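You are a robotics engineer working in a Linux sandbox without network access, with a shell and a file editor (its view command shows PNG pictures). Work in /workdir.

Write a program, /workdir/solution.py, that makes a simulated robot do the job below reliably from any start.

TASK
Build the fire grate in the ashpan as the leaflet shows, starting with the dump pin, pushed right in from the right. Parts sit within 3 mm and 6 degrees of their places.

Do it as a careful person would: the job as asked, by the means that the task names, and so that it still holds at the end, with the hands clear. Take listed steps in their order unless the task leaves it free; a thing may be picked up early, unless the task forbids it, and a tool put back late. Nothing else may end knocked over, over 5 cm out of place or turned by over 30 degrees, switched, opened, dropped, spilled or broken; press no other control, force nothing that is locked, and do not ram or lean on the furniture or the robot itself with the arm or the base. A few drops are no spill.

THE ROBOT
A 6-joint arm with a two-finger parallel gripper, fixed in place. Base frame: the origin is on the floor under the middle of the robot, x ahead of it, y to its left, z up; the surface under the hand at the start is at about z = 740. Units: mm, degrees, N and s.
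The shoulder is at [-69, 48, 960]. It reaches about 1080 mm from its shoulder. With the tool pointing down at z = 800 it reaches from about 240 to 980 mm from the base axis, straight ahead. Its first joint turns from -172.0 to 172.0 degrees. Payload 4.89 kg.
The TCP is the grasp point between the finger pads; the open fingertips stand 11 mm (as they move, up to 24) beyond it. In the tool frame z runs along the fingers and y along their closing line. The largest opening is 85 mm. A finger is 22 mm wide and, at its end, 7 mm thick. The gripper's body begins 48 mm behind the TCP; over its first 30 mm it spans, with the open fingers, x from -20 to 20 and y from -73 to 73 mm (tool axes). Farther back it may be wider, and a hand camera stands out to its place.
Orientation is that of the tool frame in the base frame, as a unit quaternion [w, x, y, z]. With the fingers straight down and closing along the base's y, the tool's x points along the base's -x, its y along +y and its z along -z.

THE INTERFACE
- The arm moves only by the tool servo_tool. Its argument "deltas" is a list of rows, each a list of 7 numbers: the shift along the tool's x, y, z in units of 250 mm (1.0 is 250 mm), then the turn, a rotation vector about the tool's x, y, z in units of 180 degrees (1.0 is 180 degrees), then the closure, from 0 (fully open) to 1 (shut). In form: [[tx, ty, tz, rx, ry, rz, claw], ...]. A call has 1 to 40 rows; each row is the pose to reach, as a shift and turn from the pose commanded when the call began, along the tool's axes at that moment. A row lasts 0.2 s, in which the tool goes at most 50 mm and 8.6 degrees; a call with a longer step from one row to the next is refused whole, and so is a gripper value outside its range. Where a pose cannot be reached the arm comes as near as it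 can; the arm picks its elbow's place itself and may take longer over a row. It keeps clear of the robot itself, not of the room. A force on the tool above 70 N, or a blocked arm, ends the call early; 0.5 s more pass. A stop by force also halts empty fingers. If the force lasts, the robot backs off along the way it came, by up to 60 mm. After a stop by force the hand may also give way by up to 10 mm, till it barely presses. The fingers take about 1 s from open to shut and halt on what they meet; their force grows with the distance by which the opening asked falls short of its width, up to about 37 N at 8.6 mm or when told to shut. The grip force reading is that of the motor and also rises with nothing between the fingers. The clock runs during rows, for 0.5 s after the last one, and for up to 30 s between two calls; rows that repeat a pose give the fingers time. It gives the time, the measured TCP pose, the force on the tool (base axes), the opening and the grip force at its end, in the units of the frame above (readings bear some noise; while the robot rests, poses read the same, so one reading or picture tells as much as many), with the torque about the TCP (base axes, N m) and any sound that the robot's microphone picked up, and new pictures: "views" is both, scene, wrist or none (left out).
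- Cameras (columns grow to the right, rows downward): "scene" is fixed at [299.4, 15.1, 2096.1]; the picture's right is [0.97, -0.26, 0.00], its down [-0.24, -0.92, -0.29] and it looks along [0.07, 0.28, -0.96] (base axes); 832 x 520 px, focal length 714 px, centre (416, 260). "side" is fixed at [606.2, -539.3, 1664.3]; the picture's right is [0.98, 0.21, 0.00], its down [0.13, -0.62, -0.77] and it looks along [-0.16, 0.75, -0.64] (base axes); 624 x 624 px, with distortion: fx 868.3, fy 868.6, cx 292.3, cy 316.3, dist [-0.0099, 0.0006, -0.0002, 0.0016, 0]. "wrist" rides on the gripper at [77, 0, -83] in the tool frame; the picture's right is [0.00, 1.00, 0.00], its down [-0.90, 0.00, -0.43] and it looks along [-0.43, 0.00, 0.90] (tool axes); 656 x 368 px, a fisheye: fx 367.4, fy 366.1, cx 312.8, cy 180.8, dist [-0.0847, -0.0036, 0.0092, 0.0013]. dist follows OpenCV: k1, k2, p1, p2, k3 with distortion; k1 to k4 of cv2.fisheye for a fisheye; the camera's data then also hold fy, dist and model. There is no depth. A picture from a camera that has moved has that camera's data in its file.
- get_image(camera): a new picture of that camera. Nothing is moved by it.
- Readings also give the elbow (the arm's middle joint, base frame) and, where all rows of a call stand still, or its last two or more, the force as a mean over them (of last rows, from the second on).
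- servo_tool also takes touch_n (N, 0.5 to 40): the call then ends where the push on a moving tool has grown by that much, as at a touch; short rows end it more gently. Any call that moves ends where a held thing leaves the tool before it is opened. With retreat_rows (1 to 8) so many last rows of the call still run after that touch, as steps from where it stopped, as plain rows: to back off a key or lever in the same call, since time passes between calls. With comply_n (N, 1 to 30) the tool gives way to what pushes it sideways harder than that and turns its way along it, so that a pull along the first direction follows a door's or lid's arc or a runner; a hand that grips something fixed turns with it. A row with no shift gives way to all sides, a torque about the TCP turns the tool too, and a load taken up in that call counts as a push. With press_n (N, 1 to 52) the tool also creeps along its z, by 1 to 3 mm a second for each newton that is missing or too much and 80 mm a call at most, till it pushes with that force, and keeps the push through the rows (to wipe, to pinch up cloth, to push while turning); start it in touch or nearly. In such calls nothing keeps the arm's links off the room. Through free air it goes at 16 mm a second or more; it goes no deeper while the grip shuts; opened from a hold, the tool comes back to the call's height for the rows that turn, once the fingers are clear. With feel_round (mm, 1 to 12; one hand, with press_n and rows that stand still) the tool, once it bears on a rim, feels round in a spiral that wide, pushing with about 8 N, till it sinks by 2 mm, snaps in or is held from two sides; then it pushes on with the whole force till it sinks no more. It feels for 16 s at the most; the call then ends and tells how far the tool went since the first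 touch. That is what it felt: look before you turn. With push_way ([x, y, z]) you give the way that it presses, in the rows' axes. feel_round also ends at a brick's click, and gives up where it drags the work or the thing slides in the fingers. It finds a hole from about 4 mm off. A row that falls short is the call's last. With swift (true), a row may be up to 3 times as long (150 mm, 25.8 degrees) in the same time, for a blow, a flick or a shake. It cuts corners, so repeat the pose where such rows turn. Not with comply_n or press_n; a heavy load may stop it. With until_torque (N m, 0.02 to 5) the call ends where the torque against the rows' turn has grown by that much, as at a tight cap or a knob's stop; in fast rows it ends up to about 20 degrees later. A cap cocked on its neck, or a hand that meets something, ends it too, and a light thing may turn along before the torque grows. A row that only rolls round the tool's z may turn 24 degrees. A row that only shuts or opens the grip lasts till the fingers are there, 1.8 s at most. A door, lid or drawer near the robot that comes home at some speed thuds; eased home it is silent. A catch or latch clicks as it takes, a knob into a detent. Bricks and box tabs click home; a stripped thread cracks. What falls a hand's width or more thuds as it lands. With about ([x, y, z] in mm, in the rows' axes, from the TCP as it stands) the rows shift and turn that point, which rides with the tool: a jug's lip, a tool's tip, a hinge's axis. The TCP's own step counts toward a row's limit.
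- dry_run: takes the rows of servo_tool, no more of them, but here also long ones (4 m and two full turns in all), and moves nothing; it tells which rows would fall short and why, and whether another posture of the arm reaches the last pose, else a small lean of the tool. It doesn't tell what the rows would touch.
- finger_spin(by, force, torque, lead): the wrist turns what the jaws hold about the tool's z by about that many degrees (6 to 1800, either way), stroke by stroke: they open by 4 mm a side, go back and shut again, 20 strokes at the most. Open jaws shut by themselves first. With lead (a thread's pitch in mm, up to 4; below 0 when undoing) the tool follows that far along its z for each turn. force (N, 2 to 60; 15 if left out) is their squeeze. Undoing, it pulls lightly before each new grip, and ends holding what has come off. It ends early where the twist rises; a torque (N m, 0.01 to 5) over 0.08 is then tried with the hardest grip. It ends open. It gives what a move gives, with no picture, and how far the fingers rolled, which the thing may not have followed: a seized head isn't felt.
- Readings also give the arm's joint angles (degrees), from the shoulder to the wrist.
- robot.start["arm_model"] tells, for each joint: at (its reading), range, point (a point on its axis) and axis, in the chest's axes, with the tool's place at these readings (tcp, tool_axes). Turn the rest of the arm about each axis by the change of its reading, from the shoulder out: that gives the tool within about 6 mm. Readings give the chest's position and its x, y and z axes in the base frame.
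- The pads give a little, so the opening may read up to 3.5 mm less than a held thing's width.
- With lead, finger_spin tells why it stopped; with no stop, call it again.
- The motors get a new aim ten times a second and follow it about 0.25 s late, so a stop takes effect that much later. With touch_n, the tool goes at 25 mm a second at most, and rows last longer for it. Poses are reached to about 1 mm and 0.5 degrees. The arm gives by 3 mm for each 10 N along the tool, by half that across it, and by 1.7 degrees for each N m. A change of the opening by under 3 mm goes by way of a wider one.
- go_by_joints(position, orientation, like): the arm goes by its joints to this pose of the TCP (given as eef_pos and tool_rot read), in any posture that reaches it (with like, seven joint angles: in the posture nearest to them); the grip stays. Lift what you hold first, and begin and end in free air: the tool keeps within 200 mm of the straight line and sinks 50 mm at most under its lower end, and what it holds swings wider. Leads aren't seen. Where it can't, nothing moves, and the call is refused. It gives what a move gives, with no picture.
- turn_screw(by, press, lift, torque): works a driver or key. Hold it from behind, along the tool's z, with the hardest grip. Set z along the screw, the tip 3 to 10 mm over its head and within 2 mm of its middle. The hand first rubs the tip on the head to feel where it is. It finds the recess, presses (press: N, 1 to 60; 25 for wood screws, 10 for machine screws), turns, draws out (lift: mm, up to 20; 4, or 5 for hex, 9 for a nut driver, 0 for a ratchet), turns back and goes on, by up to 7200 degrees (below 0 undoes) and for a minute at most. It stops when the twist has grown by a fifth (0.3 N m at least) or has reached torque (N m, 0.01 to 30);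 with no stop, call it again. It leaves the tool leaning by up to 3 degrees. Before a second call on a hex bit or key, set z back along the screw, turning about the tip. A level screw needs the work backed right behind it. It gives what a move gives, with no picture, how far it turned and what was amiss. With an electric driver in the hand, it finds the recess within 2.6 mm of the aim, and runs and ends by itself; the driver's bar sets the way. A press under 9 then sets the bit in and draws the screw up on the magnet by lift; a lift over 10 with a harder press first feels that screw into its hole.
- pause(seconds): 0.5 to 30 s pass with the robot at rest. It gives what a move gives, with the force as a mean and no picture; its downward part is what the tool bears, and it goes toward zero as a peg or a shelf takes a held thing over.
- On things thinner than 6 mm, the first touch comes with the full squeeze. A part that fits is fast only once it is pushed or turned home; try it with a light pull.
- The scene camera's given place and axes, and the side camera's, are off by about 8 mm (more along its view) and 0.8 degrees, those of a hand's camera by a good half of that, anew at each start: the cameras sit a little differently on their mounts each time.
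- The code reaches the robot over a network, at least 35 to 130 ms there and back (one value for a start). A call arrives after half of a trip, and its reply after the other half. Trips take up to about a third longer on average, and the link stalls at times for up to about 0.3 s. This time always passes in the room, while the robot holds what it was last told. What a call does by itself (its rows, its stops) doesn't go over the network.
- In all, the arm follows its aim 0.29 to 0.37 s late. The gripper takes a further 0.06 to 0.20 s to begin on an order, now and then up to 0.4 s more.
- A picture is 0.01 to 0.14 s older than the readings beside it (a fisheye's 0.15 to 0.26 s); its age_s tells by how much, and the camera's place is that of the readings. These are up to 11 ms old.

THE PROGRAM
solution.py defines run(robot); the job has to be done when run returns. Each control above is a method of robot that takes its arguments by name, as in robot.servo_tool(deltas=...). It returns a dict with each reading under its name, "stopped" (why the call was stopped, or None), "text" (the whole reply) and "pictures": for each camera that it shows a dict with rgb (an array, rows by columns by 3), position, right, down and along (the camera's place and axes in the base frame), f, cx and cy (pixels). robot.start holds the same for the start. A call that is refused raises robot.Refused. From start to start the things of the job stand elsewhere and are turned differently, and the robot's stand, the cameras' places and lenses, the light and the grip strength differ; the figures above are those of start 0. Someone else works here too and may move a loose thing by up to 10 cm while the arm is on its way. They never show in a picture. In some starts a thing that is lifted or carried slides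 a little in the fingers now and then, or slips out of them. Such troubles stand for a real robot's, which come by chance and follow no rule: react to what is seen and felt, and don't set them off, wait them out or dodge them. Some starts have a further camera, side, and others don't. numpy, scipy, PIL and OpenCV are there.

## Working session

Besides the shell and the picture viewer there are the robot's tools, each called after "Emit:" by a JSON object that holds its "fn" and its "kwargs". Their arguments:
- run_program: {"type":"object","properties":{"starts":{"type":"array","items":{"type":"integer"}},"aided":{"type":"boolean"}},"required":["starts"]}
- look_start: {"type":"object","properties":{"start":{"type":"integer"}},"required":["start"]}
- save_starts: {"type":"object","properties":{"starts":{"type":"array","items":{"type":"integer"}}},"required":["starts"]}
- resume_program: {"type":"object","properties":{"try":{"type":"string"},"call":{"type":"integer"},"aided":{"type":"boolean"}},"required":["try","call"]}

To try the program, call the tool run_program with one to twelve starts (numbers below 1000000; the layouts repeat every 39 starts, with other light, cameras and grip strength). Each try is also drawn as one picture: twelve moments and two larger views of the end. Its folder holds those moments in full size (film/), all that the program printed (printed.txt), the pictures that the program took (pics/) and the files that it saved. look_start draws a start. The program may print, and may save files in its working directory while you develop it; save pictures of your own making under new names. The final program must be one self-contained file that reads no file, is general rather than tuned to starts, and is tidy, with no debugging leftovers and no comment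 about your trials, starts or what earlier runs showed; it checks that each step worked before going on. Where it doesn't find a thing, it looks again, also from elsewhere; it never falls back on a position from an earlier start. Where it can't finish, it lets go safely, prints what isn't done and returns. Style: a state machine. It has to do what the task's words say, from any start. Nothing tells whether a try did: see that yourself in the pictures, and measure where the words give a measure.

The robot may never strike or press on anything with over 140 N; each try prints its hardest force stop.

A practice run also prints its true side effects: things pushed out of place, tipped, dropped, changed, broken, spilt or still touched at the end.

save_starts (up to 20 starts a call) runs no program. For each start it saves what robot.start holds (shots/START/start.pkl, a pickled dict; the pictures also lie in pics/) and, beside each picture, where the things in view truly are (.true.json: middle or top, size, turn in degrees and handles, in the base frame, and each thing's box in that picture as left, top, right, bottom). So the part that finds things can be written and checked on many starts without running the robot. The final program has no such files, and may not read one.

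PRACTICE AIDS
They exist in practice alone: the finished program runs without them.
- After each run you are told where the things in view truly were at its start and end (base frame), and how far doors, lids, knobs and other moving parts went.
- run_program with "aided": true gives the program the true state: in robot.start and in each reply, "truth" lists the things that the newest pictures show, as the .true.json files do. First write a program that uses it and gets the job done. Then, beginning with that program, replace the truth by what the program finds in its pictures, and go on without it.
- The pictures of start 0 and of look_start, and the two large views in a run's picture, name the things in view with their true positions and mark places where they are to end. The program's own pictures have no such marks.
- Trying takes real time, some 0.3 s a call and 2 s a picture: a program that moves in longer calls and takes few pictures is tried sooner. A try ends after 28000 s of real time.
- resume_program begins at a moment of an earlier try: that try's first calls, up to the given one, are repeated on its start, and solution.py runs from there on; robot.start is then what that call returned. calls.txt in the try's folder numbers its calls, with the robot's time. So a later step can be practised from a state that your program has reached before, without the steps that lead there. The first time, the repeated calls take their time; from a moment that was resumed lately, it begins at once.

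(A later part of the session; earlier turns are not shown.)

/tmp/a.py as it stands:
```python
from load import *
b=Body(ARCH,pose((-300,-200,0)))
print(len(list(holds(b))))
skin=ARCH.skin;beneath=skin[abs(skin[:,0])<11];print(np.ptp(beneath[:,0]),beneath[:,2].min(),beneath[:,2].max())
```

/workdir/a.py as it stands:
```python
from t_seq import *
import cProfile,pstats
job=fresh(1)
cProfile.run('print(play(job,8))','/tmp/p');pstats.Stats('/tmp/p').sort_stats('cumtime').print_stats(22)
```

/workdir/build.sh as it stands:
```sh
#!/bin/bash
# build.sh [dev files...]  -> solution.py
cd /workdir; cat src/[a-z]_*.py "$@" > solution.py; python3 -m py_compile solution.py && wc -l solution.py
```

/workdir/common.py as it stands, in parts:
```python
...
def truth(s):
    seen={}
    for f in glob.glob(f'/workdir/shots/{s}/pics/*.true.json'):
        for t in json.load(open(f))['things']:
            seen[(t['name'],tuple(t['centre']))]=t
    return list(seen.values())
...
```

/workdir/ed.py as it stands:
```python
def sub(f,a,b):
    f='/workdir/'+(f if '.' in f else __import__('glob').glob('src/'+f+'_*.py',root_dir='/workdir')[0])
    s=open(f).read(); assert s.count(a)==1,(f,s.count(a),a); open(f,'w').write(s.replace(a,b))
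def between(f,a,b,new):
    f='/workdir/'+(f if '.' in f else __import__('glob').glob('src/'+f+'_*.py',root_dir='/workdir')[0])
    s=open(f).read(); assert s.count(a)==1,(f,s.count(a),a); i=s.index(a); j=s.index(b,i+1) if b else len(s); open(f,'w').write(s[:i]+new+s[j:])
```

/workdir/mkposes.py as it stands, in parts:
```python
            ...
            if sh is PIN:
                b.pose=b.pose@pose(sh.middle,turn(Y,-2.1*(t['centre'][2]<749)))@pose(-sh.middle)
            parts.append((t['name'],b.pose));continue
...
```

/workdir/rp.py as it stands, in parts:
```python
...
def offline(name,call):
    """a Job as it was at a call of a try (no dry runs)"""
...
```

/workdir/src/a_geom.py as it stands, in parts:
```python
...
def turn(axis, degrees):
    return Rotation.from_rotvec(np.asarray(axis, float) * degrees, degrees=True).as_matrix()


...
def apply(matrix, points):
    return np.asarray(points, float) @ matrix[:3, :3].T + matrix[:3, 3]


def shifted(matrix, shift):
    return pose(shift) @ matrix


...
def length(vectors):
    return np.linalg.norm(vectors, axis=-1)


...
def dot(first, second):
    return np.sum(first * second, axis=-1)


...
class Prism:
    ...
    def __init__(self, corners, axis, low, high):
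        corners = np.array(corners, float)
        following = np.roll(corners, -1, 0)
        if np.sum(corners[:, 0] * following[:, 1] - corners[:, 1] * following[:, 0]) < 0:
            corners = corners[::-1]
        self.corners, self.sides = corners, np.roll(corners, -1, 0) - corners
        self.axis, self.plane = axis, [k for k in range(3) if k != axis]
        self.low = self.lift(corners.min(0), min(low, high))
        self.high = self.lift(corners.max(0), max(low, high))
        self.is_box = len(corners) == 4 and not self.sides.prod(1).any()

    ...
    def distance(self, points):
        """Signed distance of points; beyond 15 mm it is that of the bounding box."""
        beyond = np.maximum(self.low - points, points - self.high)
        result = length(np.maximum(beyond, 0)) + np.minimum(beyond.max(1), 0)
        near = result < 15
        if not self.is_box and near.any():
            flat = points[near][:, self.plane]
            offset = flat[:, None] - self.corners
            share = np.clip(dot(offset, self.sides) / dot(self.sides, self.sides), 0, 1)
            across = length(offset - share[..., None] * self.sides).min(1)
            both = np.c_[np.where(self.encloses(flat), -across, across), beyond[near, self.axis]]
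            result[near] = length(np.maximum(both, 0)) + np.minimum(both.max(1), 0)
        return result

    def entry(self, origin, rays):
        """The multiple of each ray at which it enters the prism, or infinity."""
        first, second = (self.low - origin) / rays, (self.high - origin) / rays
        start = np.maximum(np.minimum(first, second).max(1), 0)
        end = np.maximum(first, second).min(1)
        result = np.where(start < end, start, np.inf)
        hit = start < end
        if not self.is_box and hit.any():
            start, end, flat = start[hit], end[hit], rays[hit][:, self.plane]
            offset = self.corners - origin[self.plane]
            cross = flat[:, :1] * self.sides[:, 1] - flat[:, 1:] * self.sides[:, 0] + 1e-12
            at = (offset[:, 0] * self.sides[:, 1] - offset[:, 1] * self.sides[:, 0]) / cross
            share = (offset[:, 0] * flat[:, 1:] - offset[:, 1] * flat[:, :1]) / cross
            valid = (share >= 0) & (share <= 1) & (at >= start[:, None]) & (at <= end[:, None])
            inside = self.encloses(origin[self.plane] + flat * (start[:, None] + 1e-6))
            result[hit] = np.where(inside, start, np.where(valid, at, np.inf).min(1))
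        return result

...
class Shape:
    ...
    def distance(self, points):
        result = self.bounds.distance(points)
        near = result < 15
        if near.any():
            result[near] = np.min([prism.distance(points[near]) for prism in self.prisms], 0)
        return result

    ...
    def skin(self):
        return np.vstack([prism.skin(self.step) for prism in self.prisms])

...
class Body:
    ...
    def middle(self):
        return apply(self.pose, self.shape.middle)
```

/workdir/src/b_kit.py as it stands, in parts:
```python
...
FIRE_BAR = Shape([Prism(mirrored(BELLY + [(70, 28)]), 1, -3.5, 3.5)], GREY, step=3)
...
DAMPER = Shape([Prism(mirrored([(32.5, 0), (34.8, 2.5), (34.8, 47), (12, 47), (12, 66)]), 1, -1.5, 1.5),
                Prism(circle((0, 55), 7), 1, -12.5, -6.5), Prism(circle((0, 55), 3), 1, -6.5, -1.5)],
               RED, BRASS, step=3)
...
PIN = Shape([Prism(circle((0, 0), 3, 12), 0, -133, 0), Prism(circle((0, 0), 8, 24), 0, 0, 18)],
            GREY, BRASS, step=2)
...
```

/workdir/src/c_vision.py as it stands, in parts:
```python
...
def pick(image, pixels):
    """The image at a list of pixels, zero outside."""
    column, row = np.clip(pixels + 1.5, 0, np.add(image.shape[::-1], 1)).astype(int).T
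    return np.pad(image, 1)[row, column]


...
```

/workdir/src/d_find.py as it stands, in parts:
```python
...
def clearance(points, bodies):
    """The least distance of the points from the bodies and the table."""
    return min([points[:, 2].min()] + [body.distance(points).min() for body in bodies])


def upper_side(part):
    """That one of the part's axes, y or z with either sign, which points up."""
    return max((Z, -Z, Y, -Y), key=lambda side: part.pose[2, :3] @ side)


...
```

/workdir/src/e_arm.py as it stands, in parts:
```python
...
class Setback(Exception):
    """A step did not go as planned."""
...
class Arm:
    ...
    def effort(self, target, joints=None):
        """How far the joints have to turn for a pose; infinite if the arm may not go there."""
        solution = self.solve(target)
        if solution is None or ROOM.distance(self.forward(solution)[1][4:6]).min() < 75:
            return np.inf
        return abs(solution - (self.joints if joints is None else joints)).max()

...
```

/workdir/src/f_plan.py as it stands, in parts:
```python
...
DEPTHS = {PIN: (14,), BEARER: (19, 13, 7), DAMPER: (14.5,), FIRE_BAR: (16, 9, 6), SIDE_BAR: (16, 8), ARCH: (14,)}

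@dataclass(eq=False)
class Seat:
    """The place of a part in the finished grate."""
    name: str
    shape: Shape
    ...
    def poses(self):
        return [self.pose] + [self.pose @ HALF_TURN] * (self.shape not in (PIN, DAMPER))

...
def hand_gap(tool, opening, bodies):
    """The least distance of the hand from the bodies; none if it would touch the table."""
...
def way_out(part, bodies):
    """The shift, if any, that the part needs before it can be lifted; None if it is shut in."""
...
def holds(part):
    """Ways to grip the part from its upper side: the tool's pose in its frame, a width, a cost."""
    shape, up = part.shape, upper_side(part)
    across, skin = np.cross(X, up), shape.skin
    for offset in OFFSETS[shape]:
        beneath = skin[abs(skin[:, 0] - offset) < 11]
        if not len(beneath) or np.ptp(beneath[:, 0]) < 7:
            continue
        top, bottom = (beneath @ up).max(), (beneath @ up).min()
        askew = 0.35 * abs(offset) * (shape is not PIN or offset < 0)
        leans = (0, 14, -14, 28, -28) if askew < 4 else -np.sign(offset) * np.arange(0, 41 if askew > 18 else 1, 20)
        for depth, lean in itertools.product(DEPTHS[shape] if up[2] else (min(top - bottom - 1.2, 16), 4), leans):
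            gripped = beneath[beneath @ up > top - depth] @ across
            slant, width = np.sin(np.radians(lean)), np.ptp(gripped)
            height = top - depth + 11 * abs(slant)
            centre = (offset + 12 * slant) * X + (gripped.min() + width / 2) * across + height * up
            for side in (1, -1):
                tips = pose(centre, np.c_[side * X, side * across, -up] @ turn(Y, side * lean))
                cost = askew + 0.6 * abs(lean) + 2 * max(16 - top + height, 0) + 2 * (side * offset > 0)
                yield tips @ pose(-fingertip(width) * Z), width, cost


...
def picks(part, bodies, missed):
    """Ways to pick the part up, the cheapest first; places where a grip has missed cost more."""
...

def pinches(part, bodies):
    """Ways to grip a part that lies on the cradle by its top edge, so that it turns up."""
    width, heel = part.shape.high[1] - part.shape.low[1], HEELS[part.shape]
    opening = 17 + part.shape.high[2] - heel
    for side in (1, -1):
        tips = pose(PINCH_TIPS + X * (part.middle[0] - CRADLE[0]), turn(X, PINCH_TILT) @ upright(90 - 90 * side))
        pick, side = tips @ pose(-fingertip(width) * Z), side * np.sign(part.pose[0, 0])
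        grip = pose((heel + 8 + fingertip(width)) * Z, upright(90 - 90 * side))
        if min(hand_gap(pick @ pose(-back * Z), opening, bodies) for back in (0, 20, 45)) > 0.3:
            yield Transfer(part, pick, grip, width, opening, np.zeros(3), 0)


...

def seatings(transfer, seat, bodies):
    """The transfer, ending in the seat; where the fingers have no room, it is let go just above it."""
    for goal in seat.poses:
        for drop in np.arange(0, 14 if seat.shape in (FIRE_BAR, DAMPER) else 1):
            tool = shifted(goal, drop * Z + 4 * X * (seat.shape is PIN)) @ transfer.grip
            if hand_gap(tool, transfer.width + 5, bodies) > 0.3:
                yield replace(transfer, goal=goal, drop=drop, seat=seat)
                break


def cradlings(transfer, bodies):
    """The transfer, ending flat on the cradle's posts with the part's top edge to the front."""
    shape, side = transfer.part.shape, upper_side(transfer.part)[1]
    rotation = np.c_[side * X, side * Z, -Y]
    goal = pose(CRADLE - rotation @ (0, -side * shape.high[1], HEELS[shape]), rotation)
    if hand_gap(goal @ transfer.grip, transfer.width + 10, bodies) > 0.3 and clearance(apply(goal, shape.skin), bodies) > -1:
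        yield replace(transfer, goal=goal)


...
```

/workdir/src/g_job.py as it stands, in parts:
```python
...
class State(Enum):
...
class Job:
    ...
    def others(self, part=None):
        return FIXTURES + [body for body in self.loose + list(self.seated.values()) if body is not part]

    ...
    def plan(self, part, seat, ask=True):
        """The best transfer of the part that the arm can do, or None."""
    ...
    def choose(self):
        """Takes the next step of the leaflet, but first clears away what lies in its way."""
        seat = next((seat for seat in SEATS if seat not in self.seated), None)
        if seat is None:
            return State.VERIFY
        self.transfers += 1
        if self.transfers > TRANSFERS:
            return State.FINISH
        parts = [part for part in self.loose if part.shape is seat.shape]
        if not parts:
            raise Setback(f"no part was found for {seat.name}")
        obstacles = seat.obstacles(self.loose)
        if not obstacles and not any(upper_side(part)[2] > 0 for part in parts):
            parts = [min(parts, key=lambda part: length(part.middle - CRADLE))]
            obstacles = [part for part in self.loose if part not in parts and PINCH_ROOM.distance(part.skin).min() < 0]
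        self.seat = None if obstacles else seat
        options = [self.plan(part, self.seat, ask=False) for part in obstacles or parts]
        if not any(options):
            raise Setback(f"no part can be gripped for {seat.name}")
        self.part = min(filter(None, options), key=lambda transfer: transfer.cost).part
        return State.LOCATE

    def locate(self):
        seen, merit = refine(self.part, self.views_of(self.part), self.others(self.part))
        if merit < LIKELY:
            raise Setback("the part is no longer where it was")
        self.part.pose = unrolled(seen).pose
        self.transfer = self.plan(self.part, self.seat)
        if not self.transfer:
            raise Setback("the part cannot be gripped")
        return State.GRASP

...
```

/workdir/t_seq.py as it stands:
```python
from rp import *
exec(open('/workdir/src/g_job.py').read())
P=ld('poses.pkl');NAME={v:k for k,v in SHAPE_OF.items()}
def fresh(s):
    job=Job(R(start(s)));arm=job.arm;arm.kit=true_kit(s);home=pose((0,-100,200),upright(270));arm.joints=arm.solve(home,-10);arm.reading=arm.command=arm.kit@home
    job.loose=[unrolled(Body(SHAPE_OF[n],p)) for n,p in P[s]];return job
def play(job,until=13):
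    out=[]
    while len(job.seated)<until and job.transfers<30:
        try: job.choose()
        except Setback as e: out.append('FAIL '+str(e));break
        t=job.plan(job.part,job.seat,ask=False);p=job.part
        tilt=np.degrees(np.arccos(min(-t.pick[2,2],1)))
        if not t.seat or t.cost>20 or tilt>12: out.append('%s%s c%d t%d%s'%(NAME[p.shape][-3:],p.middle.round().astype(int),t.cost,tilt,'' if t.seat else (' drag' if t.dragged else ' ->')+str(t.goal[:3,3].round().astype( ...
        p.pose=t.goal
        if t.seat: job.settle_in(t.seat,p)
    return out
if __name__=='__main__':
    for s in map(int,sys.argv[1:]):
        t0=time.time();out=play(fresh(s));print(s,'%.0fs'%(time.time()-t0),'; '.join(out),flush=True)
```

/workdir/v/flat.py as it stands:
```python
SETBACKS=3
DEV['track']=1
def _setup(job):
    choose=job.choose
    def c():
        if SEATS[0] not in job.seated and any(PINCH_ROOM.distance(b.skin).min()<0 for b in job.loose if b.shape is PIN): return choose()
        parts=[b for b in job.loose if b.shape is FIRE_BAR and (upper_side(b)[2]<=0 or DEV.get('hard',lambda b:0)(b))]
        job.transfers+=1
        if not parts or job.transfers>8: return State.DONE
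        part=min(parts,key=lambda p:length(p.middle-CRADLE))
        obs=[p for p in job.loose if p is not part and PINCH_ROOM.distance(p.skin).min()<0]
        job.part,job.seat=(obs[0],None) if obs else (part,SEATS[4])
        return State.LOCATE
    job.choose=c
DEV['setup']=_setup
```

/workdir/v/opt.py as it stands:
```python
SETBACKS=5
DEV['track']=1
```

```bash
cd /workdir; cat > e.py <<'E'
from ed import *
sub('a','''    return np.linalg.norm(vectors, axis=-1)''','''    return np.sqrt(dot(vectors, vectors))''')
sub('a','''    return np.sum(first * second, axis=-1)''','''    return np.einsum("...i,...i", first, second)''')
sub('a','''        beyond = np.maximum(self.low - points, points - self.high)
''','''        beyond = abs(np.asfortranarray(points) - self.middle) - (self.high - self.middle)
''')
sub('a','''        self.is_box = ''','''        self.middle = (self.low + self.high) / 2
        self.is_box = ''')
sub('a','''            result[near] = np.min([prism.distance(points[near]) for prism in self.prisms], 0)''','''            points = np.asfortranarray(points[near])
            result[near] = np.min([prism.distance(points) for prism in self.prisms], 0)''')
sub('a','''        first, second = (self.low - origin) / rays, (self.high - origin) / rays
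''','''        rays = np.asfortranarray(rays)
        first, second = (self.low - origin) / rays, (self.high - origin) / rays
''')
sub('a','''        return np.vstack([prism.skin(self.step) for prism in self.prisms])''','''        return np.vstack([prism.skin(max(self.step, min(prism.high - prism.low) / 5)) for prism in self.prisms])''')
sub('a','''    return np.asarray(points, float) @ matrix[:3, :3].T + matrix[:3, 3]''','''    return np.asarray(points, float) @ matrix[:3, :3].T + matrix[:3, 3]''')
between('f','def seatings(','def cradlings(','''def seatings(transfer, seat, bodies):
    """The transfer, ending in the seat; where the fingers have no room, it is let go just above it."""
    def has_room(goal, drop):
        tool = shifted(goal, drop * Z + 4 * X * (seat.shape is PIN)) @ transfer.grip
        return hand_gap(tool, transfer.width + 5, bodies) > 0.3

    most = DROPS.get(seat.shape, 0)
    for goal in seat.poses:
        if has_room(goal, most):
            drop = next(drop for drop in range(most + 1) if has_room(goal, drop))
            yield replace(transfer, goal=goal, drop=drop, seat=seat)


''')
sub('f','''

@dataclass(eq=False)
class Seat''','''# How far above its seat a part may be let go.
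DROPS = {FIRE_BAR: 11, DAMPER: 16}


@dataclass(eq=False)
class Seat''')
sub('f','''def pinches(''','''def awkwardness(part, bodies, missed):
    """A measure that is least for the part that is easiest to take."""
    return 100 * (upper_side(part)[2] <= 0) + next((pick.cost for pick in picks(part, bodies, missed)), 999)


def pinches(''')
between('g','        options = [self.plan(part, self.seat','    def locate(','''        for self.part in sorted(obstacles or parts, key=lambda part: awkwardness(part, self.others(part), self.missed)):
            if self.plan(self.part, self.seat, ask=False):
                return State.LOCATE
        raise Setback(f"no part can be gripped for {seat.name}")

''')
E
python3 e.py; python3 a.py | cut -c1-150 | grep -v "^$" | head -22
```

```text
[]
Wed Dec 23 00:49:10 2026    /tmp/p
         8871826 function calls (8867787 primitive calls) in 14.408 seconds
   Ordered by: cumulative time
   List reduced from 233 to 22 due to restriction <22>
   ncalls  tottime  percall  cumtime  percall filename:lineno(function)
        1    0.000    0.000   14.409   14.409 {built-in method builtins.exec}
        1    0.000    0.000   14.408   14.408 <string>:1(<module>)
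        1    0.000    0.000   14.408   14.408 /workdir/t_seq.py:7(play)
     3512    0.108    0.000   12.698    0.004 /workdir/src/f_plan.py:94(hand_gap)
      182    0.010    0.000   11.923    0.066 /workdir/src/f_plan.py:147(picks)
        8    0.000    0.000   11.907    1.488 <string>:165(choose)
    92718    0.087    0.000   11.895    0.000 /workdir/src/a_geom.py:257(distance)
7503/4167    0.006    0.000   11.201    0.003 {built-in method builtins.min}
     4701    0.052    0.000   11.198    0.002 /workdir/src/f_plan.py:155(<genexpr>)
      119    0.000    0.000   10.133    0.085 {built-in method builtins.next}
    92718    0.763    0.000   10.081    0.000 /workdir/src/a_geom.py:195(distance)
4448/4356    0.004    0.000    9.330    0.002 {built-in method builtins.sorted}
       23    0.000    0.000    9.328    0.406 <string>:181(<lambda>)
       23    0.002    0.000    9.327    0.406 /workdir/src/f_plan.py:167(awkwardness)
       46    0.000    0.000    9.325    0.203 /workdir/src/f_plan.py:169(<genexpr>)
   398203    4.698    0.000    8.766    0.000 /workdir/src/a_geom.py:100(distance)
```

```bash
cd /workdir; export OMP_NUM_THREADS=1 OPENBLAS_NUM_THREADS=1; (timeout 560 python3 t_seq.py $(seq 0 2 38) > /tmp/s1.txt 2>&1 &) ; timeout 560 python3 t_seq.py $(seq 1 2 38) > /tmp/s2.txt 2>&1; sleep 15; sort -n /tmp/s1.txt /tmp/s2.txt | sed 's/  */ /g; s/\[ /[/g'
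```

```text
0 15s bar[-64 -111 3] c89 t0 ->[170 -94 26]; bar[170 -108 26] c0 t55 ->[100 -270 0]
1 28s bar[-83 -52 14] c37 t0
2 2s bar[139 -38 14] c110 t0 ->[300 -230 0]; FAIL no part can be gripped for the dump pin
3 15s bar[84 39 14] c129 t0 ->[300 -230 0]
4 11s bar[130 -9 15] c110 t0 ->[220 -270 0]; pin[232 -78 6] c41 t2
5 30s bar[-82 -34 14] c46 t0
6 45s bar[-3 110 3] c173 t20 drag[-113 116 4]; bar[-113 130 4] c80 t0 ->[170 -94 26]; bar[170 -108 26] c0 t54 ->[100 -270 0]
7 9s 
8 15s pin[156 -20 6] c157 t30 ->[141 -311 8]; bar[7 -151 15] c110 t0 ->[-20 -270 0]; bar[70 115 3] c86 t0 ->[170 -94 26]; bar[170 -108 26] c0 t55 ->[100 -270 0]
9 11s 
10 12s pin[236 -130 8] c34 t11; rch[-269 214 20] c17 t13
11 10s bar[-376 -132 3] c80 t0 ->[170 -94 26]; bar[170 -108 26] c0 t55 ->[100 -270 0]
12 1s FAIL no part can be gripped for the dump pin
13 26s bar[-17 -132 18] c110 t8 ->[-60 -230 0]; per[185 114 39] c40 t45; bar[-279 60 14] c20 t0; bar[-87 32 14] c30 t0
14 15s bar[-92 62 14] c23 t0; rch[-315 153 20] c17 t14
15 15s bar[-105 23 15] c22 t0
16 12s pin[121 -60 6] c186 t30 ->[341 -189 8]; per[185 114 39] c16 t14
17 13s 
18 11s bar[-364 5 14] c22 t0
19 16s bar[-28 -126 3] c91 t0 ->[170 -94 26]; bar[170 -108 26] c0 t55 ->[100 -270 0]
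20 10s 
21 17s bar[51 -121 3] c89 t0 ->[170 -94 26]; bar[170 -108 26] c0 t55 ->[100 -270 0]
22 43s bar[-11 84 22] c144 t20 drag[-121 105 0]
23 18s pin[157 -9 6] c146 t30 ->[341 -229 8]; per[185 114 39] c30 t27; bar[-31 -127 14] c20 t0; rch[37 120 20] c45 t14
24 19s bar[-93 54 14] c23 t0; rch[-344 149 20] c17 t14
25 11s 
26 1s FAIL no part can be gripped for the dump pin
27 28s bar[-184 59 14] c20 t0; bar[-94 -69 3] c141 t0 drag[-95 -180 4]; bar[-109 -178 4] c80 t0 ->[170 -94 26]; bar[170 -108 26] c0 t55 ->[100 -270 0]
28 57s bar[-376 67 14] c13 t14; bar[-47 -112 14] c20 t0; bar[2 84 22] c160 t0 drag[4 128 0]
29 14s bar[-76 -135 8] c84 t14 ->[170 -94 26]; bar[170 -108 26] c0 t54 ->[100 -270 0]; rch[-63 110 20] c123 t0 drag[-97 121 0]
30 11s pin[105 79 6] c32 t2
31 12s 
32 10s 
33 10s per[185 114 39] c16 t14
34 9s 
35 16s bar[7 -30 25] c110 t0 ->[20 -230 0]
36 10s bar[-377 35 3] c83 t0 ->[170 -94 26]; bar[170 -108 26] c0 t55 ->[100 -270 0]
37 11s 
38 15s 
```

```bash
cd /workdir
cat > a.py <<'E'
from t_seq import *
for s in (2,12,26,8,16,23,4,10,30):
    job=fresh(s);p=[b for b in job.loose if b.shape is PIN][0];o=job.others(p)
    t=[t for t in truth(s) if t['name']=='dump pin'][0]
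    print(s,'mid',p.middle.round(),'head',apply(p.pose,(9,0,0)).round(),'tip',apply(p.pose,(-133,0,0)).round(),'tilt',t['tilt'],'clear',round(clearance(p.skin,o),1),'out',way_out(p,o),
      [(round(k.cost),round(k.width),job.arm.effort(k.pick)<999) for k in itertools.islice(picks(p,o,[]),4)])
E
python3 a.py
```

```text
2 mid [ 195. -144.    8.] head [ 142. -105.   10.] tip [ 256. -189.    5.] tilt 4 clear -2.4 out [0. 0. 0.] []
12 mid [143. -54.   8.] head [194. -97.  10.] tip [86. -4.  5.] tilt 4 clear -2.4 out [0. 0. 0.] []
26 mid [103. -55.  10.] head [ 52. -98.  10.] tip [161.  -7.  10.] tilt 6 clear -3.6 out [0. 0. 0.] []
8 mid [156. -20.   6.] head [ 93. -41.   8.] tip [227.   5.   3.] tilt 45 clear 0.1 out [0. 0. 0.] [(46, 16, np.True_), (48, 16, np.True_), (55, 16, np.True_), (57, 16, np.True_)]
16 mid [121. -60.   6.] head [149.   0.   8.] tip [  89. -129.    3.] tilt 2 clear 0.1 out [0. 0. 0.] [(77, 16, np.True_), (79, 16, False)]
23 mid [157.  -9.   6.] head [91. -2.  8.] tip [232. -16.   3.] tilt 2 clear 0.1 out [0. 0. 0.] [(36, 16, np.True_), (38, 16, np.True_), (46, 16, np.True_), (48, 16, np.True_)]
4 mid [232. -78.   6.] head [166. -72.   8.] tip [307. -84.   3.] tilt 67 clear 0.1 out [0. 0. 0.] [(42, 16, np.True_), (44, 16, np.True_), (50, 16, np.True_), (52, 16, np.True_)]
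10 mid [ 236. -130.    8.] head [ 173. -109.   10.] tip [ 308. -155.    5.] tilt 4 clear -2.4 out [0. 0. 0.] [(34, 16, np.True_), (36, 16, np.True_), (39, 16, np.True_), (41, 16, np.True_)]
30 mid [105.  79.   6.] head [104.  13.   8.] tip [106. 155.   3.] tilt 2 clear 0.1 out [0. 0. 0.] [(31, 16, np.True_), (33, 16, np.True_), (34, 16, np.True_), (36, 16, np.True_)]
```

```bash
cd /workdir; cat > e.py <<'E'
from ed import *
sub('f','''        for depth, lean in itertools.product(DEPTHS[shape] if up[2] else (min(top - bottom - 1.2, 16), 4), leans):
''','''        depths = DEPTHS[shape] if up[2] else (min(top - bottom - 1.2, 16), 4)
        for depth, lean in itertools.product((5.5,) if shape is PIN and offset < 0 else depths, leans):
''')
sub('mkposes.py',"turn(Y,-2.1*(t['centre'][2]<749))","turn(Y,-(t['tilt'] if t['tilt']<9 else 2.1))")
E
python3 e.py; python3 mkposes.py > /dev/null; python3 a.py; cat > b.py <<'E'
from t_seq import *
for s in range(39):
    out=play(fresh(s),1)
    if out: print(s,out)
E
python3 b.py | sed 's/  */ /g; s/\[ /[/g'
```

```text
2 mid [ 195. -144.    8.] head [ 142. -105.   13.] tip [ 256. -189.    3.] tilt 4 clear -0.8 out [0. 0. 0.] [(34, 6, np.True_), (36, 6, np.True_), (39, 6, np.True_), (41, 6, np.True_)]
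12 mid [143. -54.   8.] head [193. -97.  13.] tip [87. -4.  3.] tilt 4 clear -0.6 out [0. 0. 0.] [(32, 6, np.True_), (34, 6, np.True_), (37, 6, np.True_), (39, 6, np.True_)]
26 mid [103. -55.  10.] head [ 53. -98.  17.] tip [161.  -7.   2.] tilt 6 clear -0.9 out [0. 0. 0.] [(42, 6, np.True_), (44, 6, np.True_), (49, 6, np.True_), (51, 6, np.True_)]
8 mid [156. -20.   6.] head [ 93. -41.   8.] tip [227.   5.   3.] tilt 45 clear 0.1 out [0. 0. 0.] [(32, 6, np.True_), (34, 6, np.True_), (37, 6, np.True_), (39, 6, np.True_)]
16 mid [121. -60.   6.] head [149.   0.   8.] tip [  89. -129.    3.] tilt 2 clear 0.0 out [0. 0. 0.] [(32, 6, False), (34, 6, np.True_), (37, 6, False), (39, 6, np.True_)]
23 mid [157.  -9.   6.] head [91. -2.  8.] tip [232. -16.   3.] tilt 2 clear 0.0 out [0. 0. 0.] [(37, 16, np.True_), (39, 16, np.True_), (40, 6, np.True_), (40, 6, np.True_)]
4 mid [232. -78.   6.] head [166. -72.   8.] tip [307. -84.   3.] tilt 67 clear 0.1 out [0. 0. 0.] [(42, 16, np.True_), (44, 16, np.True_), (49, 6, np.True_), (50, 16, np.True_)]
10 mid [ 236. -130.    8.] head [ 174. -109.   13.] tip [ 308. -155.    3.] tilt 4 clear -0.8 out [0. 0. 0.] [(6, 16, np.True_), (8, 16, np.True_), (18, 16, np.True_), (18, 16, np.True_)]
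30 mid [105.  79.   6.] head [104.  13.   8.] tip [106. 155.   3.] tilt 2 clear 0.0 out [0. 0. 0.] [(31, 16, np.True_), (33, 16, np.True_), (34, 16, np.True_), (36, 16, np.True_)]
2 ['bar[139 -38 14] c110 t0 ->[300 -230 0]', 'pin[195 -144 8] c145 t3 ->[221 -269 8]']
3 ['bar[84 39 14] c129 t0 ->[300 -230 0]']
4 ['bar[130 -9 15] c110 t0 ->[220 -270 0]', 'pin[232 -78 6] c41 t2']
8 ['pin[156 -20 6] c141 t2 ->[341 -229 8]']
12 ['pin[143 -54 8] c141 t3 ->[-2 -190 8]']
16 ['pin[121 -60 6] c143 t2 ->[341 -189 8]']
23 ['pin[157 -9 6] c147 t29 ->[341 -229 8]']
26 ['pin[103 -55 10] c152 t6 ->[21 -311 8]']
30 ['pin[105 79 6] c32 t1']
35 ['bar[7 -30 25] c110 t0 ->[20 -230 0]']
```

```bash
cd /workdir; printf "SETBACKS=6\nDEV['track']=1\n" > v/opt.py; ./build.sh dev_trace.py v/opt.py
```

```text
1804 solution.py
```

Emit:
{"fn": "run_program", "kwargs": {"starts": [84,91,106,100,65,68], "aided": true}}

```text
start 84: the program ran to its end; ended at 392 s after 361 calls; force stops 0; side effects: none; picture: runs/019_start84/film.png
truly, at the start (base frame, mm): tall side bar middle [715.0, 280.0, 768.0], turned -90.0 degrees; grey fire bar middle [670.0, 420.0, 754.0], turned -74.0 degrees; grey fire bar middle [591.0, 72.0, 754.0], turned -156.0 degrees; grey fire bar middle [913.0, 199.0, 754.0], turned 177.0 degrees; grey fire bar middle [860.0, 3.0, 743.0], turned -179.0 degrees; grey fire bar middle [715.0, 160.0, 764.0], turned -90.0 degrees; grey fire bar middle [727.0, 89.0, 754.0], turned 95.0 degrees; tall side bar middle [715.0, 190.0, 768.0], turned -90.0 degrees; toothed bearer middle [780.0, -185.0, 759.0], turned -90.0 degrees; toothed bearer middle [825.0, -185.0, 759.0], turned -90.0 degrees; red damper middle [864.0, -185.0, 779.0], turned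 -90.0 degrees; dump pin middle [676.0, -74.0, 752.0], turned 153.0 degrees; steel fire arch middle [833.0, 225.0, 760.0], turned -96.0 degrees
truly, at the end (base frame, mm): tall side bar middle [715.0, 280.0, 768.0], turned -90.0 degrees; grey fire bar middle [670.0, 420.0, 754.0], turned -74.0 degrees; grey fire bar middle [591.0, 72.0, 754.0], turned -156.0 degrees; grey fire bar middle [913.0, 199.0, 754.0], turned 177.0 degrees; grey fire bar middle [860.0, 3.0, 743.0], turned -179.0 degrees; grey fire bar middle [715.0, 160.0, 764.0], turned -90.0 degrees; grey fire bar middle [727.0, 89.0, 754.0], turned 95.0 degrees; tall side bar middle [715.0, 190.0, 768.0], turned -90.0 degrees; toothed bearer middle [705.0, 0.0, 783.0], turned -90.0 degrees; toothed bearer middle [825.0, -185.0, 759.0], turned -90.0 degrees; red damper middle [864.0, -185.0, 779.0], turned -90.0 degrees; dump pin middle [705.0, -7.0, 767.0], turned -90.0 degrees; steel fire arch middle [833.0, 225.0, 760.0], turned -96.0 degrees; fire grate leaflet middle [1035.0, -45.0, 873.0], turned -90.0 degrees; red spring buckle middle [840.0, -375.0, 765.0], turned -84.0 degrees; red clamp block middle [775.0, -375.0, 744.0], turned -97.0 degrees
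LOCATE: the part is no longer where it was
LOCATE: the part is no longer where it was
LOCATE: the part is no longer where it was
LOCATE: the part is no longer where it was
LOCATE: the part is no longer where it was
LOCATE: the part is no longer where it was
Not done: the back bearer is not in its place.
Not done: the damper is not in its place.
Not done: the fire bar in notch 2 is not in its place.
Not done: the fire bar in notch 4 is not in its place.
Not done: the fire bar in notch 7 is not in its place.
Not done: the fire bar in notch 3 is not in its place.
Not done: the fire bar in notch 6 is not in its place.
Not done: the fire bar in notch 5 is not in its place.
Not done: the left side bar is not in its place.
Not done: the right side bar is not in its place.
Not done: the fire arch is not in its place.
seated 2 setbacks 6 clock 391.8

start 91: the program ran to its end; ended at 384 s after 353 calls; force stops 0; side effects: none; picture: runs/019_start91/film.png
truly, at the start (base frame, mm): tall side bar middle [484.0, 598.0, 768.0], turned -45.0 degrees; grey fire bar middle [602.0, 343.0, 758.0], turned -57.0 degrees; grey fire bar middle [463.0, 619.0, 764.0], turned -45.0 degrees; grey fire bar middle [375.0, 654.0, 754.0], turned 136.0 degrees; grey fire bar middle [552.0, 664.0, 754.0], turned -136.0 degrees; grey fire bar middle [668.0, 508.0, 754.0], turned -42.0 degrees; grey fire bar middle [590.0, 491.0, 764.0], turned -45.0 degrees; tall side bar middle [548.0, 534.0, 768.0], turned -45.0 degrees; toothed bearer middle [859.0, 315.0, 759.0], turned -45.0 degrees; toothed bearer middle [891.0, 346.0, 759.0], turned -45.0 degrees; red damper middle [919.0, 374.0, 779.0], turned -45.0 degrees; dump pin middle [732.0, 179.0, 748.0], turned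 -112.0 degrees; steel fire arch middle [578.0, 709.0, 760.0], turned 131.0 degrees
truly, at the end (base frame, mm): tall side bar middle [484.0, 598.0, 768.0], turned -45.0 degrees; grey fire bar middle [602.0, 343.0, 758.0], turned -57.0 degrees; grey fire bar middle [463.0, 619.0, 764.0], turned -45.0 degrees; grey fire bar middle [375.0, 654.0, 754.0], turned 136.0 degrees; grey fire bar middle [552.0, 664.0, 754.0], turned -136.0 degrees; grey fire bar middle [668.0, 508.0, 754.0], turned -42.0 degrees; grey fire bar middle [590.0, 491.0, 764.0], turned -45.0 degrees; tall side bar middle [548.0, 534.0, 768.0], turned -45.0 degrees; toothed bearer middle [675.0, 392.0, 783.0], turned -45.0 degrees; toothed bearer middle [739.0, 456.0, 783.0], turned -45.0 degrees; red damper middle [919.0, 374.0, 779.0], turned -45.0 degrees; dump pin middle [680.0, 388.0, 767.0], turned -45.0 degrees; steel fire arch middle [578.0, 709.0, 760.0], turned 131.0 degrees; fire grate leaflet middle [861.0, 656.0, 873.0], turned -44.0 degrees; red spring buckle middle [1036.0, 223.0, 765.0], turned -39.0 degrees; red clamp block middle [990.0, 177.0, 744.0], turned -52.0 degrees
CHOOSE: no part can be gripped for the damper
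CHOOSE: no part can be gripped for the damper
CHOOSE: no part can be gripped for the damper
CHOOSE: no part can be gripped for the damper
CHOOSE: no part can be gripped for the damper
CHOOSE: no part can be gripped for the damper
Not done: the damper is not in its place.
Not done: the fire bar in notch 2 is not in its place.
Not done: the fire bar in notch 4 is not in its place.
Not done: the fire bar in notch 7 is not in its place.
Not done: the fire bar in notch 3 is not in its place.
Not done: the fire bar in notch 6 is not in its place.
Not done: the fire bar in notch 5 is not in its place.
Not done: the left side bar is not in its place.
Not done: the right side bar is not in its place.
Not done: the fire arch is not in its place.
seated 3 setbacks 6 clock 383.6

start 106: the program ran to its end; ended at 563 s after 451 calls; force stops 0; side effects: none; picture: runs/019_start106/film.png
truly, at the start (base frame, mm): tall side bar middle [480.0, -665.0, 768.0], turned 180.0 degrees; grey fire bar middle [576.0, -767.0, 754.0], turned 16.0 degrees; grey fire bar middle [608.0, -611.0, 754.0], turned -8.0 degrees; grey fire bar middle [247.0, -588.0, 754.0], turned -103.0 degrees; grey fire bar middle [360.0, -531.0, 754.0], turned 90.0 degrees; grey fire bar middle [360.0, -665.0, 764.0], turned -180.0 degrees; grey fire bar middle [198.0, -783.0, 762.0], turned 88.0 degrees; tall side bar middle [390.0, -665.0, 768.0], turned 180.0 degrees; toothed bearer middle [15.0, -730.0, 759.0], turned 180.0 degrees; toothed bearer middle [15.0, -775.0, 759.0], turned 180.0 degrees; red damper middle [15.0, -814.0, 779.0], turned 180.0 degrees; dump pin middle [-93.0, -595.0, 746.0], turned -65.0 degrees; steel fire arch middle [358.0, -825.0, 760.0], turned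 -10.0 degrees; iron axlebox middle [-255.0, -780.0, 762.0], turned -180.0 degrees; bronze bearing bush middle [-255.0, -700.0, 757.0], turned 180.0 degrees; red spring buckle middle [-175.0, -790.0, 765.0], turned -174.0 degrees
truly, at the end (base frame, mm): tall side bar middle [480.0, -665.0, 768.0], turned 180.0 degrees; grey fire bar middle [576.0, -767.0, 754.0], turned 16.0 degrees; grey fire bar middle [608.0, -611.0, 754.0], turned -8.0 degrees; grey fire bar middle [247.0, -588.0, 754.0], turned -103.0 degrees; grey fire bar middle [360.0, -531.0, 754.0], turned 90.0 degrees; grey fire bar middle [360.0, -665.0, 764.0], turned -180.0 degrees; grey fire bar middle [198.0, -783.0, 762.0], turned 88.0 degrees; tall side bar middle [390.0, -665.0, 768.0], turned 180.0 degrees; toothed bearer middle [15.0, -730.0, 759.0], turned 180.0 degrees; toothed bearer middle [15.0, -775.0, 759.0], turned 180.0 degrees; red damper middle [15.0, -814.0, 779.0], turned 180.0 degrees; dump pin middle [58.0, -670.0, 750.0], turned -180.0 degrees; steel fire arch middle [358.0, -825.0, 760.0], turned -10.0 degrees; brass hanger nut middle [-150.0, -615.0, 745.0], turned 180.0 degrees; steel centre nut middle [-175.0, -670.0, 746.0], turned 180.0 degrees; red clamp block middle [-175.0, -725.0, 744.0], turned 173.0 degrees
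CARRY: the arm fell short
INSERT: the pin does not find the first hole
INSERT: the pin does not find the first hole
INSERT: the pin does not find the first hole
INSERT: the pin does not find the first hole
INSERT: the pin does not find the first hole
Not done: the dump pin is not in its place.
Not done: the front bearer is not in its place.
Not done: the back bearer is not in its place.
Not done: the damper is not in its place.
Not done: the fire bar in notch 2 is not in its place.
Not done: the fire bar in notch 4 is not in its place.
Not done: the fire bar in notch 7 is not in its place.
Not done: the fire bar in notch 3 is not in its place.
Not done: the fire bar in notch 6 is not in its place.
Not done: the fire bar in notch 5 is not in its place.
Not done: the left side bar is not in its place.
Not done: the right side bar is not in its place.
Not done: the fire arch is not in its place.
seated 0 setbacks 6 clock 562.6

start 100: the program ran to its end; ended at 773 s after 515 calls; force stops 0; side effects: none; picture: runs/019_start100/film.png
truly, at the start (base frame, mm): tall side bar middle [665.0, 180.0, 768.0], turned -90.0 degrees; grey fire bar middle [571.0, 228.0, 754.0], turned 178.0 degrees; grey fire bar middle [704.0, 319.0, 754.0], turned 135.0 degrees; grey fire bar middle [665.0, 150.0, 764.0], turned -90.0 degrees; grey fire bar middle [516.0, -11.0, 754.0], turned 12.0 degrees; grey fire bar middle [560.0, -111.0, 754.0], turned 5.0 degrees; grey fire bar middle [784.0, -89.0, 762.0], turned 0.0 degrees; tall side bar middle [665.0, 90.0, 768.0], turned -90.0 degrees; toothed bearer middle [730.0, -285.0, 759.0], turned -90.0 degrees; toothed bearer middle [775.0, -285.0, 759.0], turned -90.0 degrees; red damper middle [815.0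, -285.0, 779.0], turned -90.0 degrees; dump pin middle [841.0, -385.0, 746.0], turned 170.0 degrees; steel fire arch middle [819.0, 188.0, 760.0], turned 81.0 degrees
truly, at the end (base frame, mm): tall side bar middle [700.0, -56.0, 798.0], turned -90.0 degrees; grey fire bar middle [700.0, -93.0, 794.0], turned 90.0 degrees; grey fire bar middle [700.0, -81.0, 794.0], turned 90.0 degrees; grey fire bar middle [701.0, -68.0, 794.0], turned -90.0 degrees; grey fire bar middle [700.0, -130.0, 794.0], turned 90.0 degrees; grey fire bar middle [700.0, -118.0, 794.0], turned 90.0 degrees; grey fire bar middle [699.0, -106.0, 794.0], turned -90.0 degrees; tall side bar middle [699.0, -143.0, 798.0], turned -90.0 degrees; toothed bearer middle [655.0, -99.0, 783.0], turned -90.0 degrees; toothed bearer middle [745.0, -99.0, 783.0], turned -90.0 degrees; red damper middle [615.0, -100.0, 781.0], turned -90.0 degrees; dump pin middle [655.0, -106.0, 767.0], turned -90.0 degrees; steel fire arch middle [750.0, -100.0, 818.0], turned 90.0 degrees; fire grate leaflet middle [965.0, -103.0, 873.0], turned -91.0 degrees; brass hanger nut middle [615.0, -450.0, 745.0], turned -90.0 degrees; red spring buckle middle [790.0, -475.0, 765.0], turned -84.0 degrees
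seated 13 setbacks 0 clock 773.3

start 65: the program ran to its end; ended at 665 s after 459 calls; force stops 0; side effects: none; picture: runs/019_start65/film.png
truly, at the start (base frame, mm): tall side bar middle [414.0, 668.0, 768.0], turned -45.0 degrees; grey fire bar middle [519.0, 506.0, 754.0], turned -25.0 degrees; grey fire bar middle [392.0, 689.0, 764.0], turned -45.0 degrees; grey fire bar middle [435.0, 647.0, 764.0], turned -45.0 degrees; grey fire bar middle [353.0, 803.0, 754.0], turned 178.0 degrees; grey fire bar middle [499.0, 583.0, 764.0], turned -45.0 degrees; grey fire bar middle [507.0, 374.0, 754.0], turned -33.0 degrees; tall side bar middle [477.0, 605.0, 768.0], turned -45.0 degrees; toothed bearer middle [788.0, 385.0, 759.0], turned -45.0 degrees; toothed bearer middle [820.0, 417.0, 759.0], turned -45.0 degrees; red damper middle [848.0, 445.0, 779.0], turned -45.0 degrees; dump pin middle [670.0, 383.0, 750.0], turned 175.0 degrees; steel fire arch middle [543.0, 745.0, 760.0], turned -72.0 degrees
truly, at the end (base frame, mm): tall side bar middle [605.0, 526.0, 798.0], turned -45.0 degrees; grey fire bar middle [641.0, 491.0, 794.0], turned -45.0 degrees; grey fire bar middle [613.0, 517.0, 794.0], turned -45.0 degrees; grey fire bar middle [632.0, 499.0, 794.0], turned -45.0 degrees; grey fire bar middle [649.0, 482.0, 794.0], turned 135.0 degrees; grey fire bar middle [658.0, 474.0, 794.0], turned -45.0 degrees; grey fire bar middle [623.0, 509.0, 794.0], turned -45.0 degrees; tall side bar middle [666.0, 464.0, 798.0], turned -45.0 degrees; toothed bearer middle [604.0, 464.0, 783.0], turned -45.0 degrees; toothed bearer middle [668.0, 527.0, 783.0], turned -45.0 degrees; red damper middle [576.0, 435.0, 781.0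], turned -45.0 degrees; dump pin middle [609.0, 459.0, 767.0], turned -45.0 degrees; steel fire arch middle [672.0, 530.0, 818.0], turned -45.0 degrees; fire grate leaflet middle [842.0, 679.0, 873.0], turned -45.0 degrees; red spring buckle middle [965.0, 293.0, 765.0], turned -39.0 degrees; red clamp block middle [919.0, 248.0, 744.0], turned -52.0 degrees
seated 13 setbacks 0 clock 665.0

start 68: the program ran to its end; ended at 925 s after 658 calls; force stops 0; side effects: none; picture: runs/019_start68/film.png
truly, at the start (base frame, mm): tall side bar middle [237.0, 633.0, 768.0], turned -45.0 degrees; grey fire bar middle [310.0, 418.0, 748.0], turned -25.0 degrees; grey fire bar middle [257.0, 744.0, 754.0], turned 45.0 degrees; grey fire bar middle [215.0, 505.0, 754.0], turned 35.0 degrees; grey fire bar middle [147.0, 723.0, 754.0], turned 125.0 degrees; grey fire bar middle [446.0, 248.0, 754.0], turned -120.0 degrees; grey fire bar middle [343.0, 527.0, 764.0], turned -45.0 degrees; tall side bar middle [301.0, 569.0, 768.0], turned -45.0 degrees; toothed bearer middle [612.0, 350.0, 759.0], turned -45.0 degrees; toothed bearer middle [643.0, 382.0, 759.0], turned -45.0 degrees; red damper middle [671.0, 410.0, 779.0], turned -45.0 degrees; dump pin middle [609.0, 207.0, 746.0], turned 57.0 degrees; steel fire arch middle [492.0, 582.0, 760.0], turned -29.0 degrees; brass hanger nut middle [647.0, 152.0, 745.0], turned -45.0 degrees; brass hanger nut middle [682.0, 117.0, 745.0], turned -45.0 degrees; steel centre nut middle [704.0, 173.0, 746.0], turned -45.0 degrees
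truly, at the end (base frame, mm): tall side bar middle [429.0, 490.0, 798.0], turned -45.0 degrees; grey fire bar middle [473.0, 446.0, 794.0], turned -45.0 degrees; grey fire bar middle [482.0, 438.0, 794.0], turned -45.0 degrees; grey fire bar middle [456.0, 464.0, 794.0], turned 135.0 degrees; grey fire bar middle [465.0, 455.0, 794.0], turned -45.0 degrees; grey fire bar middle [447.0, 473.0, 794.0], turned -45.0 degrees; grey fire bar middle [438.0, 481.0, 794.0], turned -45.0 degrees; tall side bar middle [491.0, 429.0, 798.0], turned -45.0 degrees; toothed bearer middle [428.0, 428.0, 783.0], turned -45.0 degrees; toothed bearer middle [492.0, 491.0, 783.0], turned -45.0 degrees; red damper middle [400.0, 399.0, 781.0], turned -45.0 degrees; dump pin middle [432.0, 423.0, 767.0], turned -45.0 degrees; steel fire arch middle [495.0, 495.0, 818.0], turned -45.0 degrees; fire grate leaflet middle [616.0, 679.0, 873.0], turned -46.0 degrees; brass hanger nut middle [647.0, 152.0, 745.0], turned -45.0 degrees; red clamp block middle [742.0, 212.0, 744.0], turned -52.0 degrees
CARRY: the part has slipped out
LOCATE: the part is no longer where it was
LOCATE: the part is no longer where it was
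seated 13 setbacks 3 clock 924.9
```

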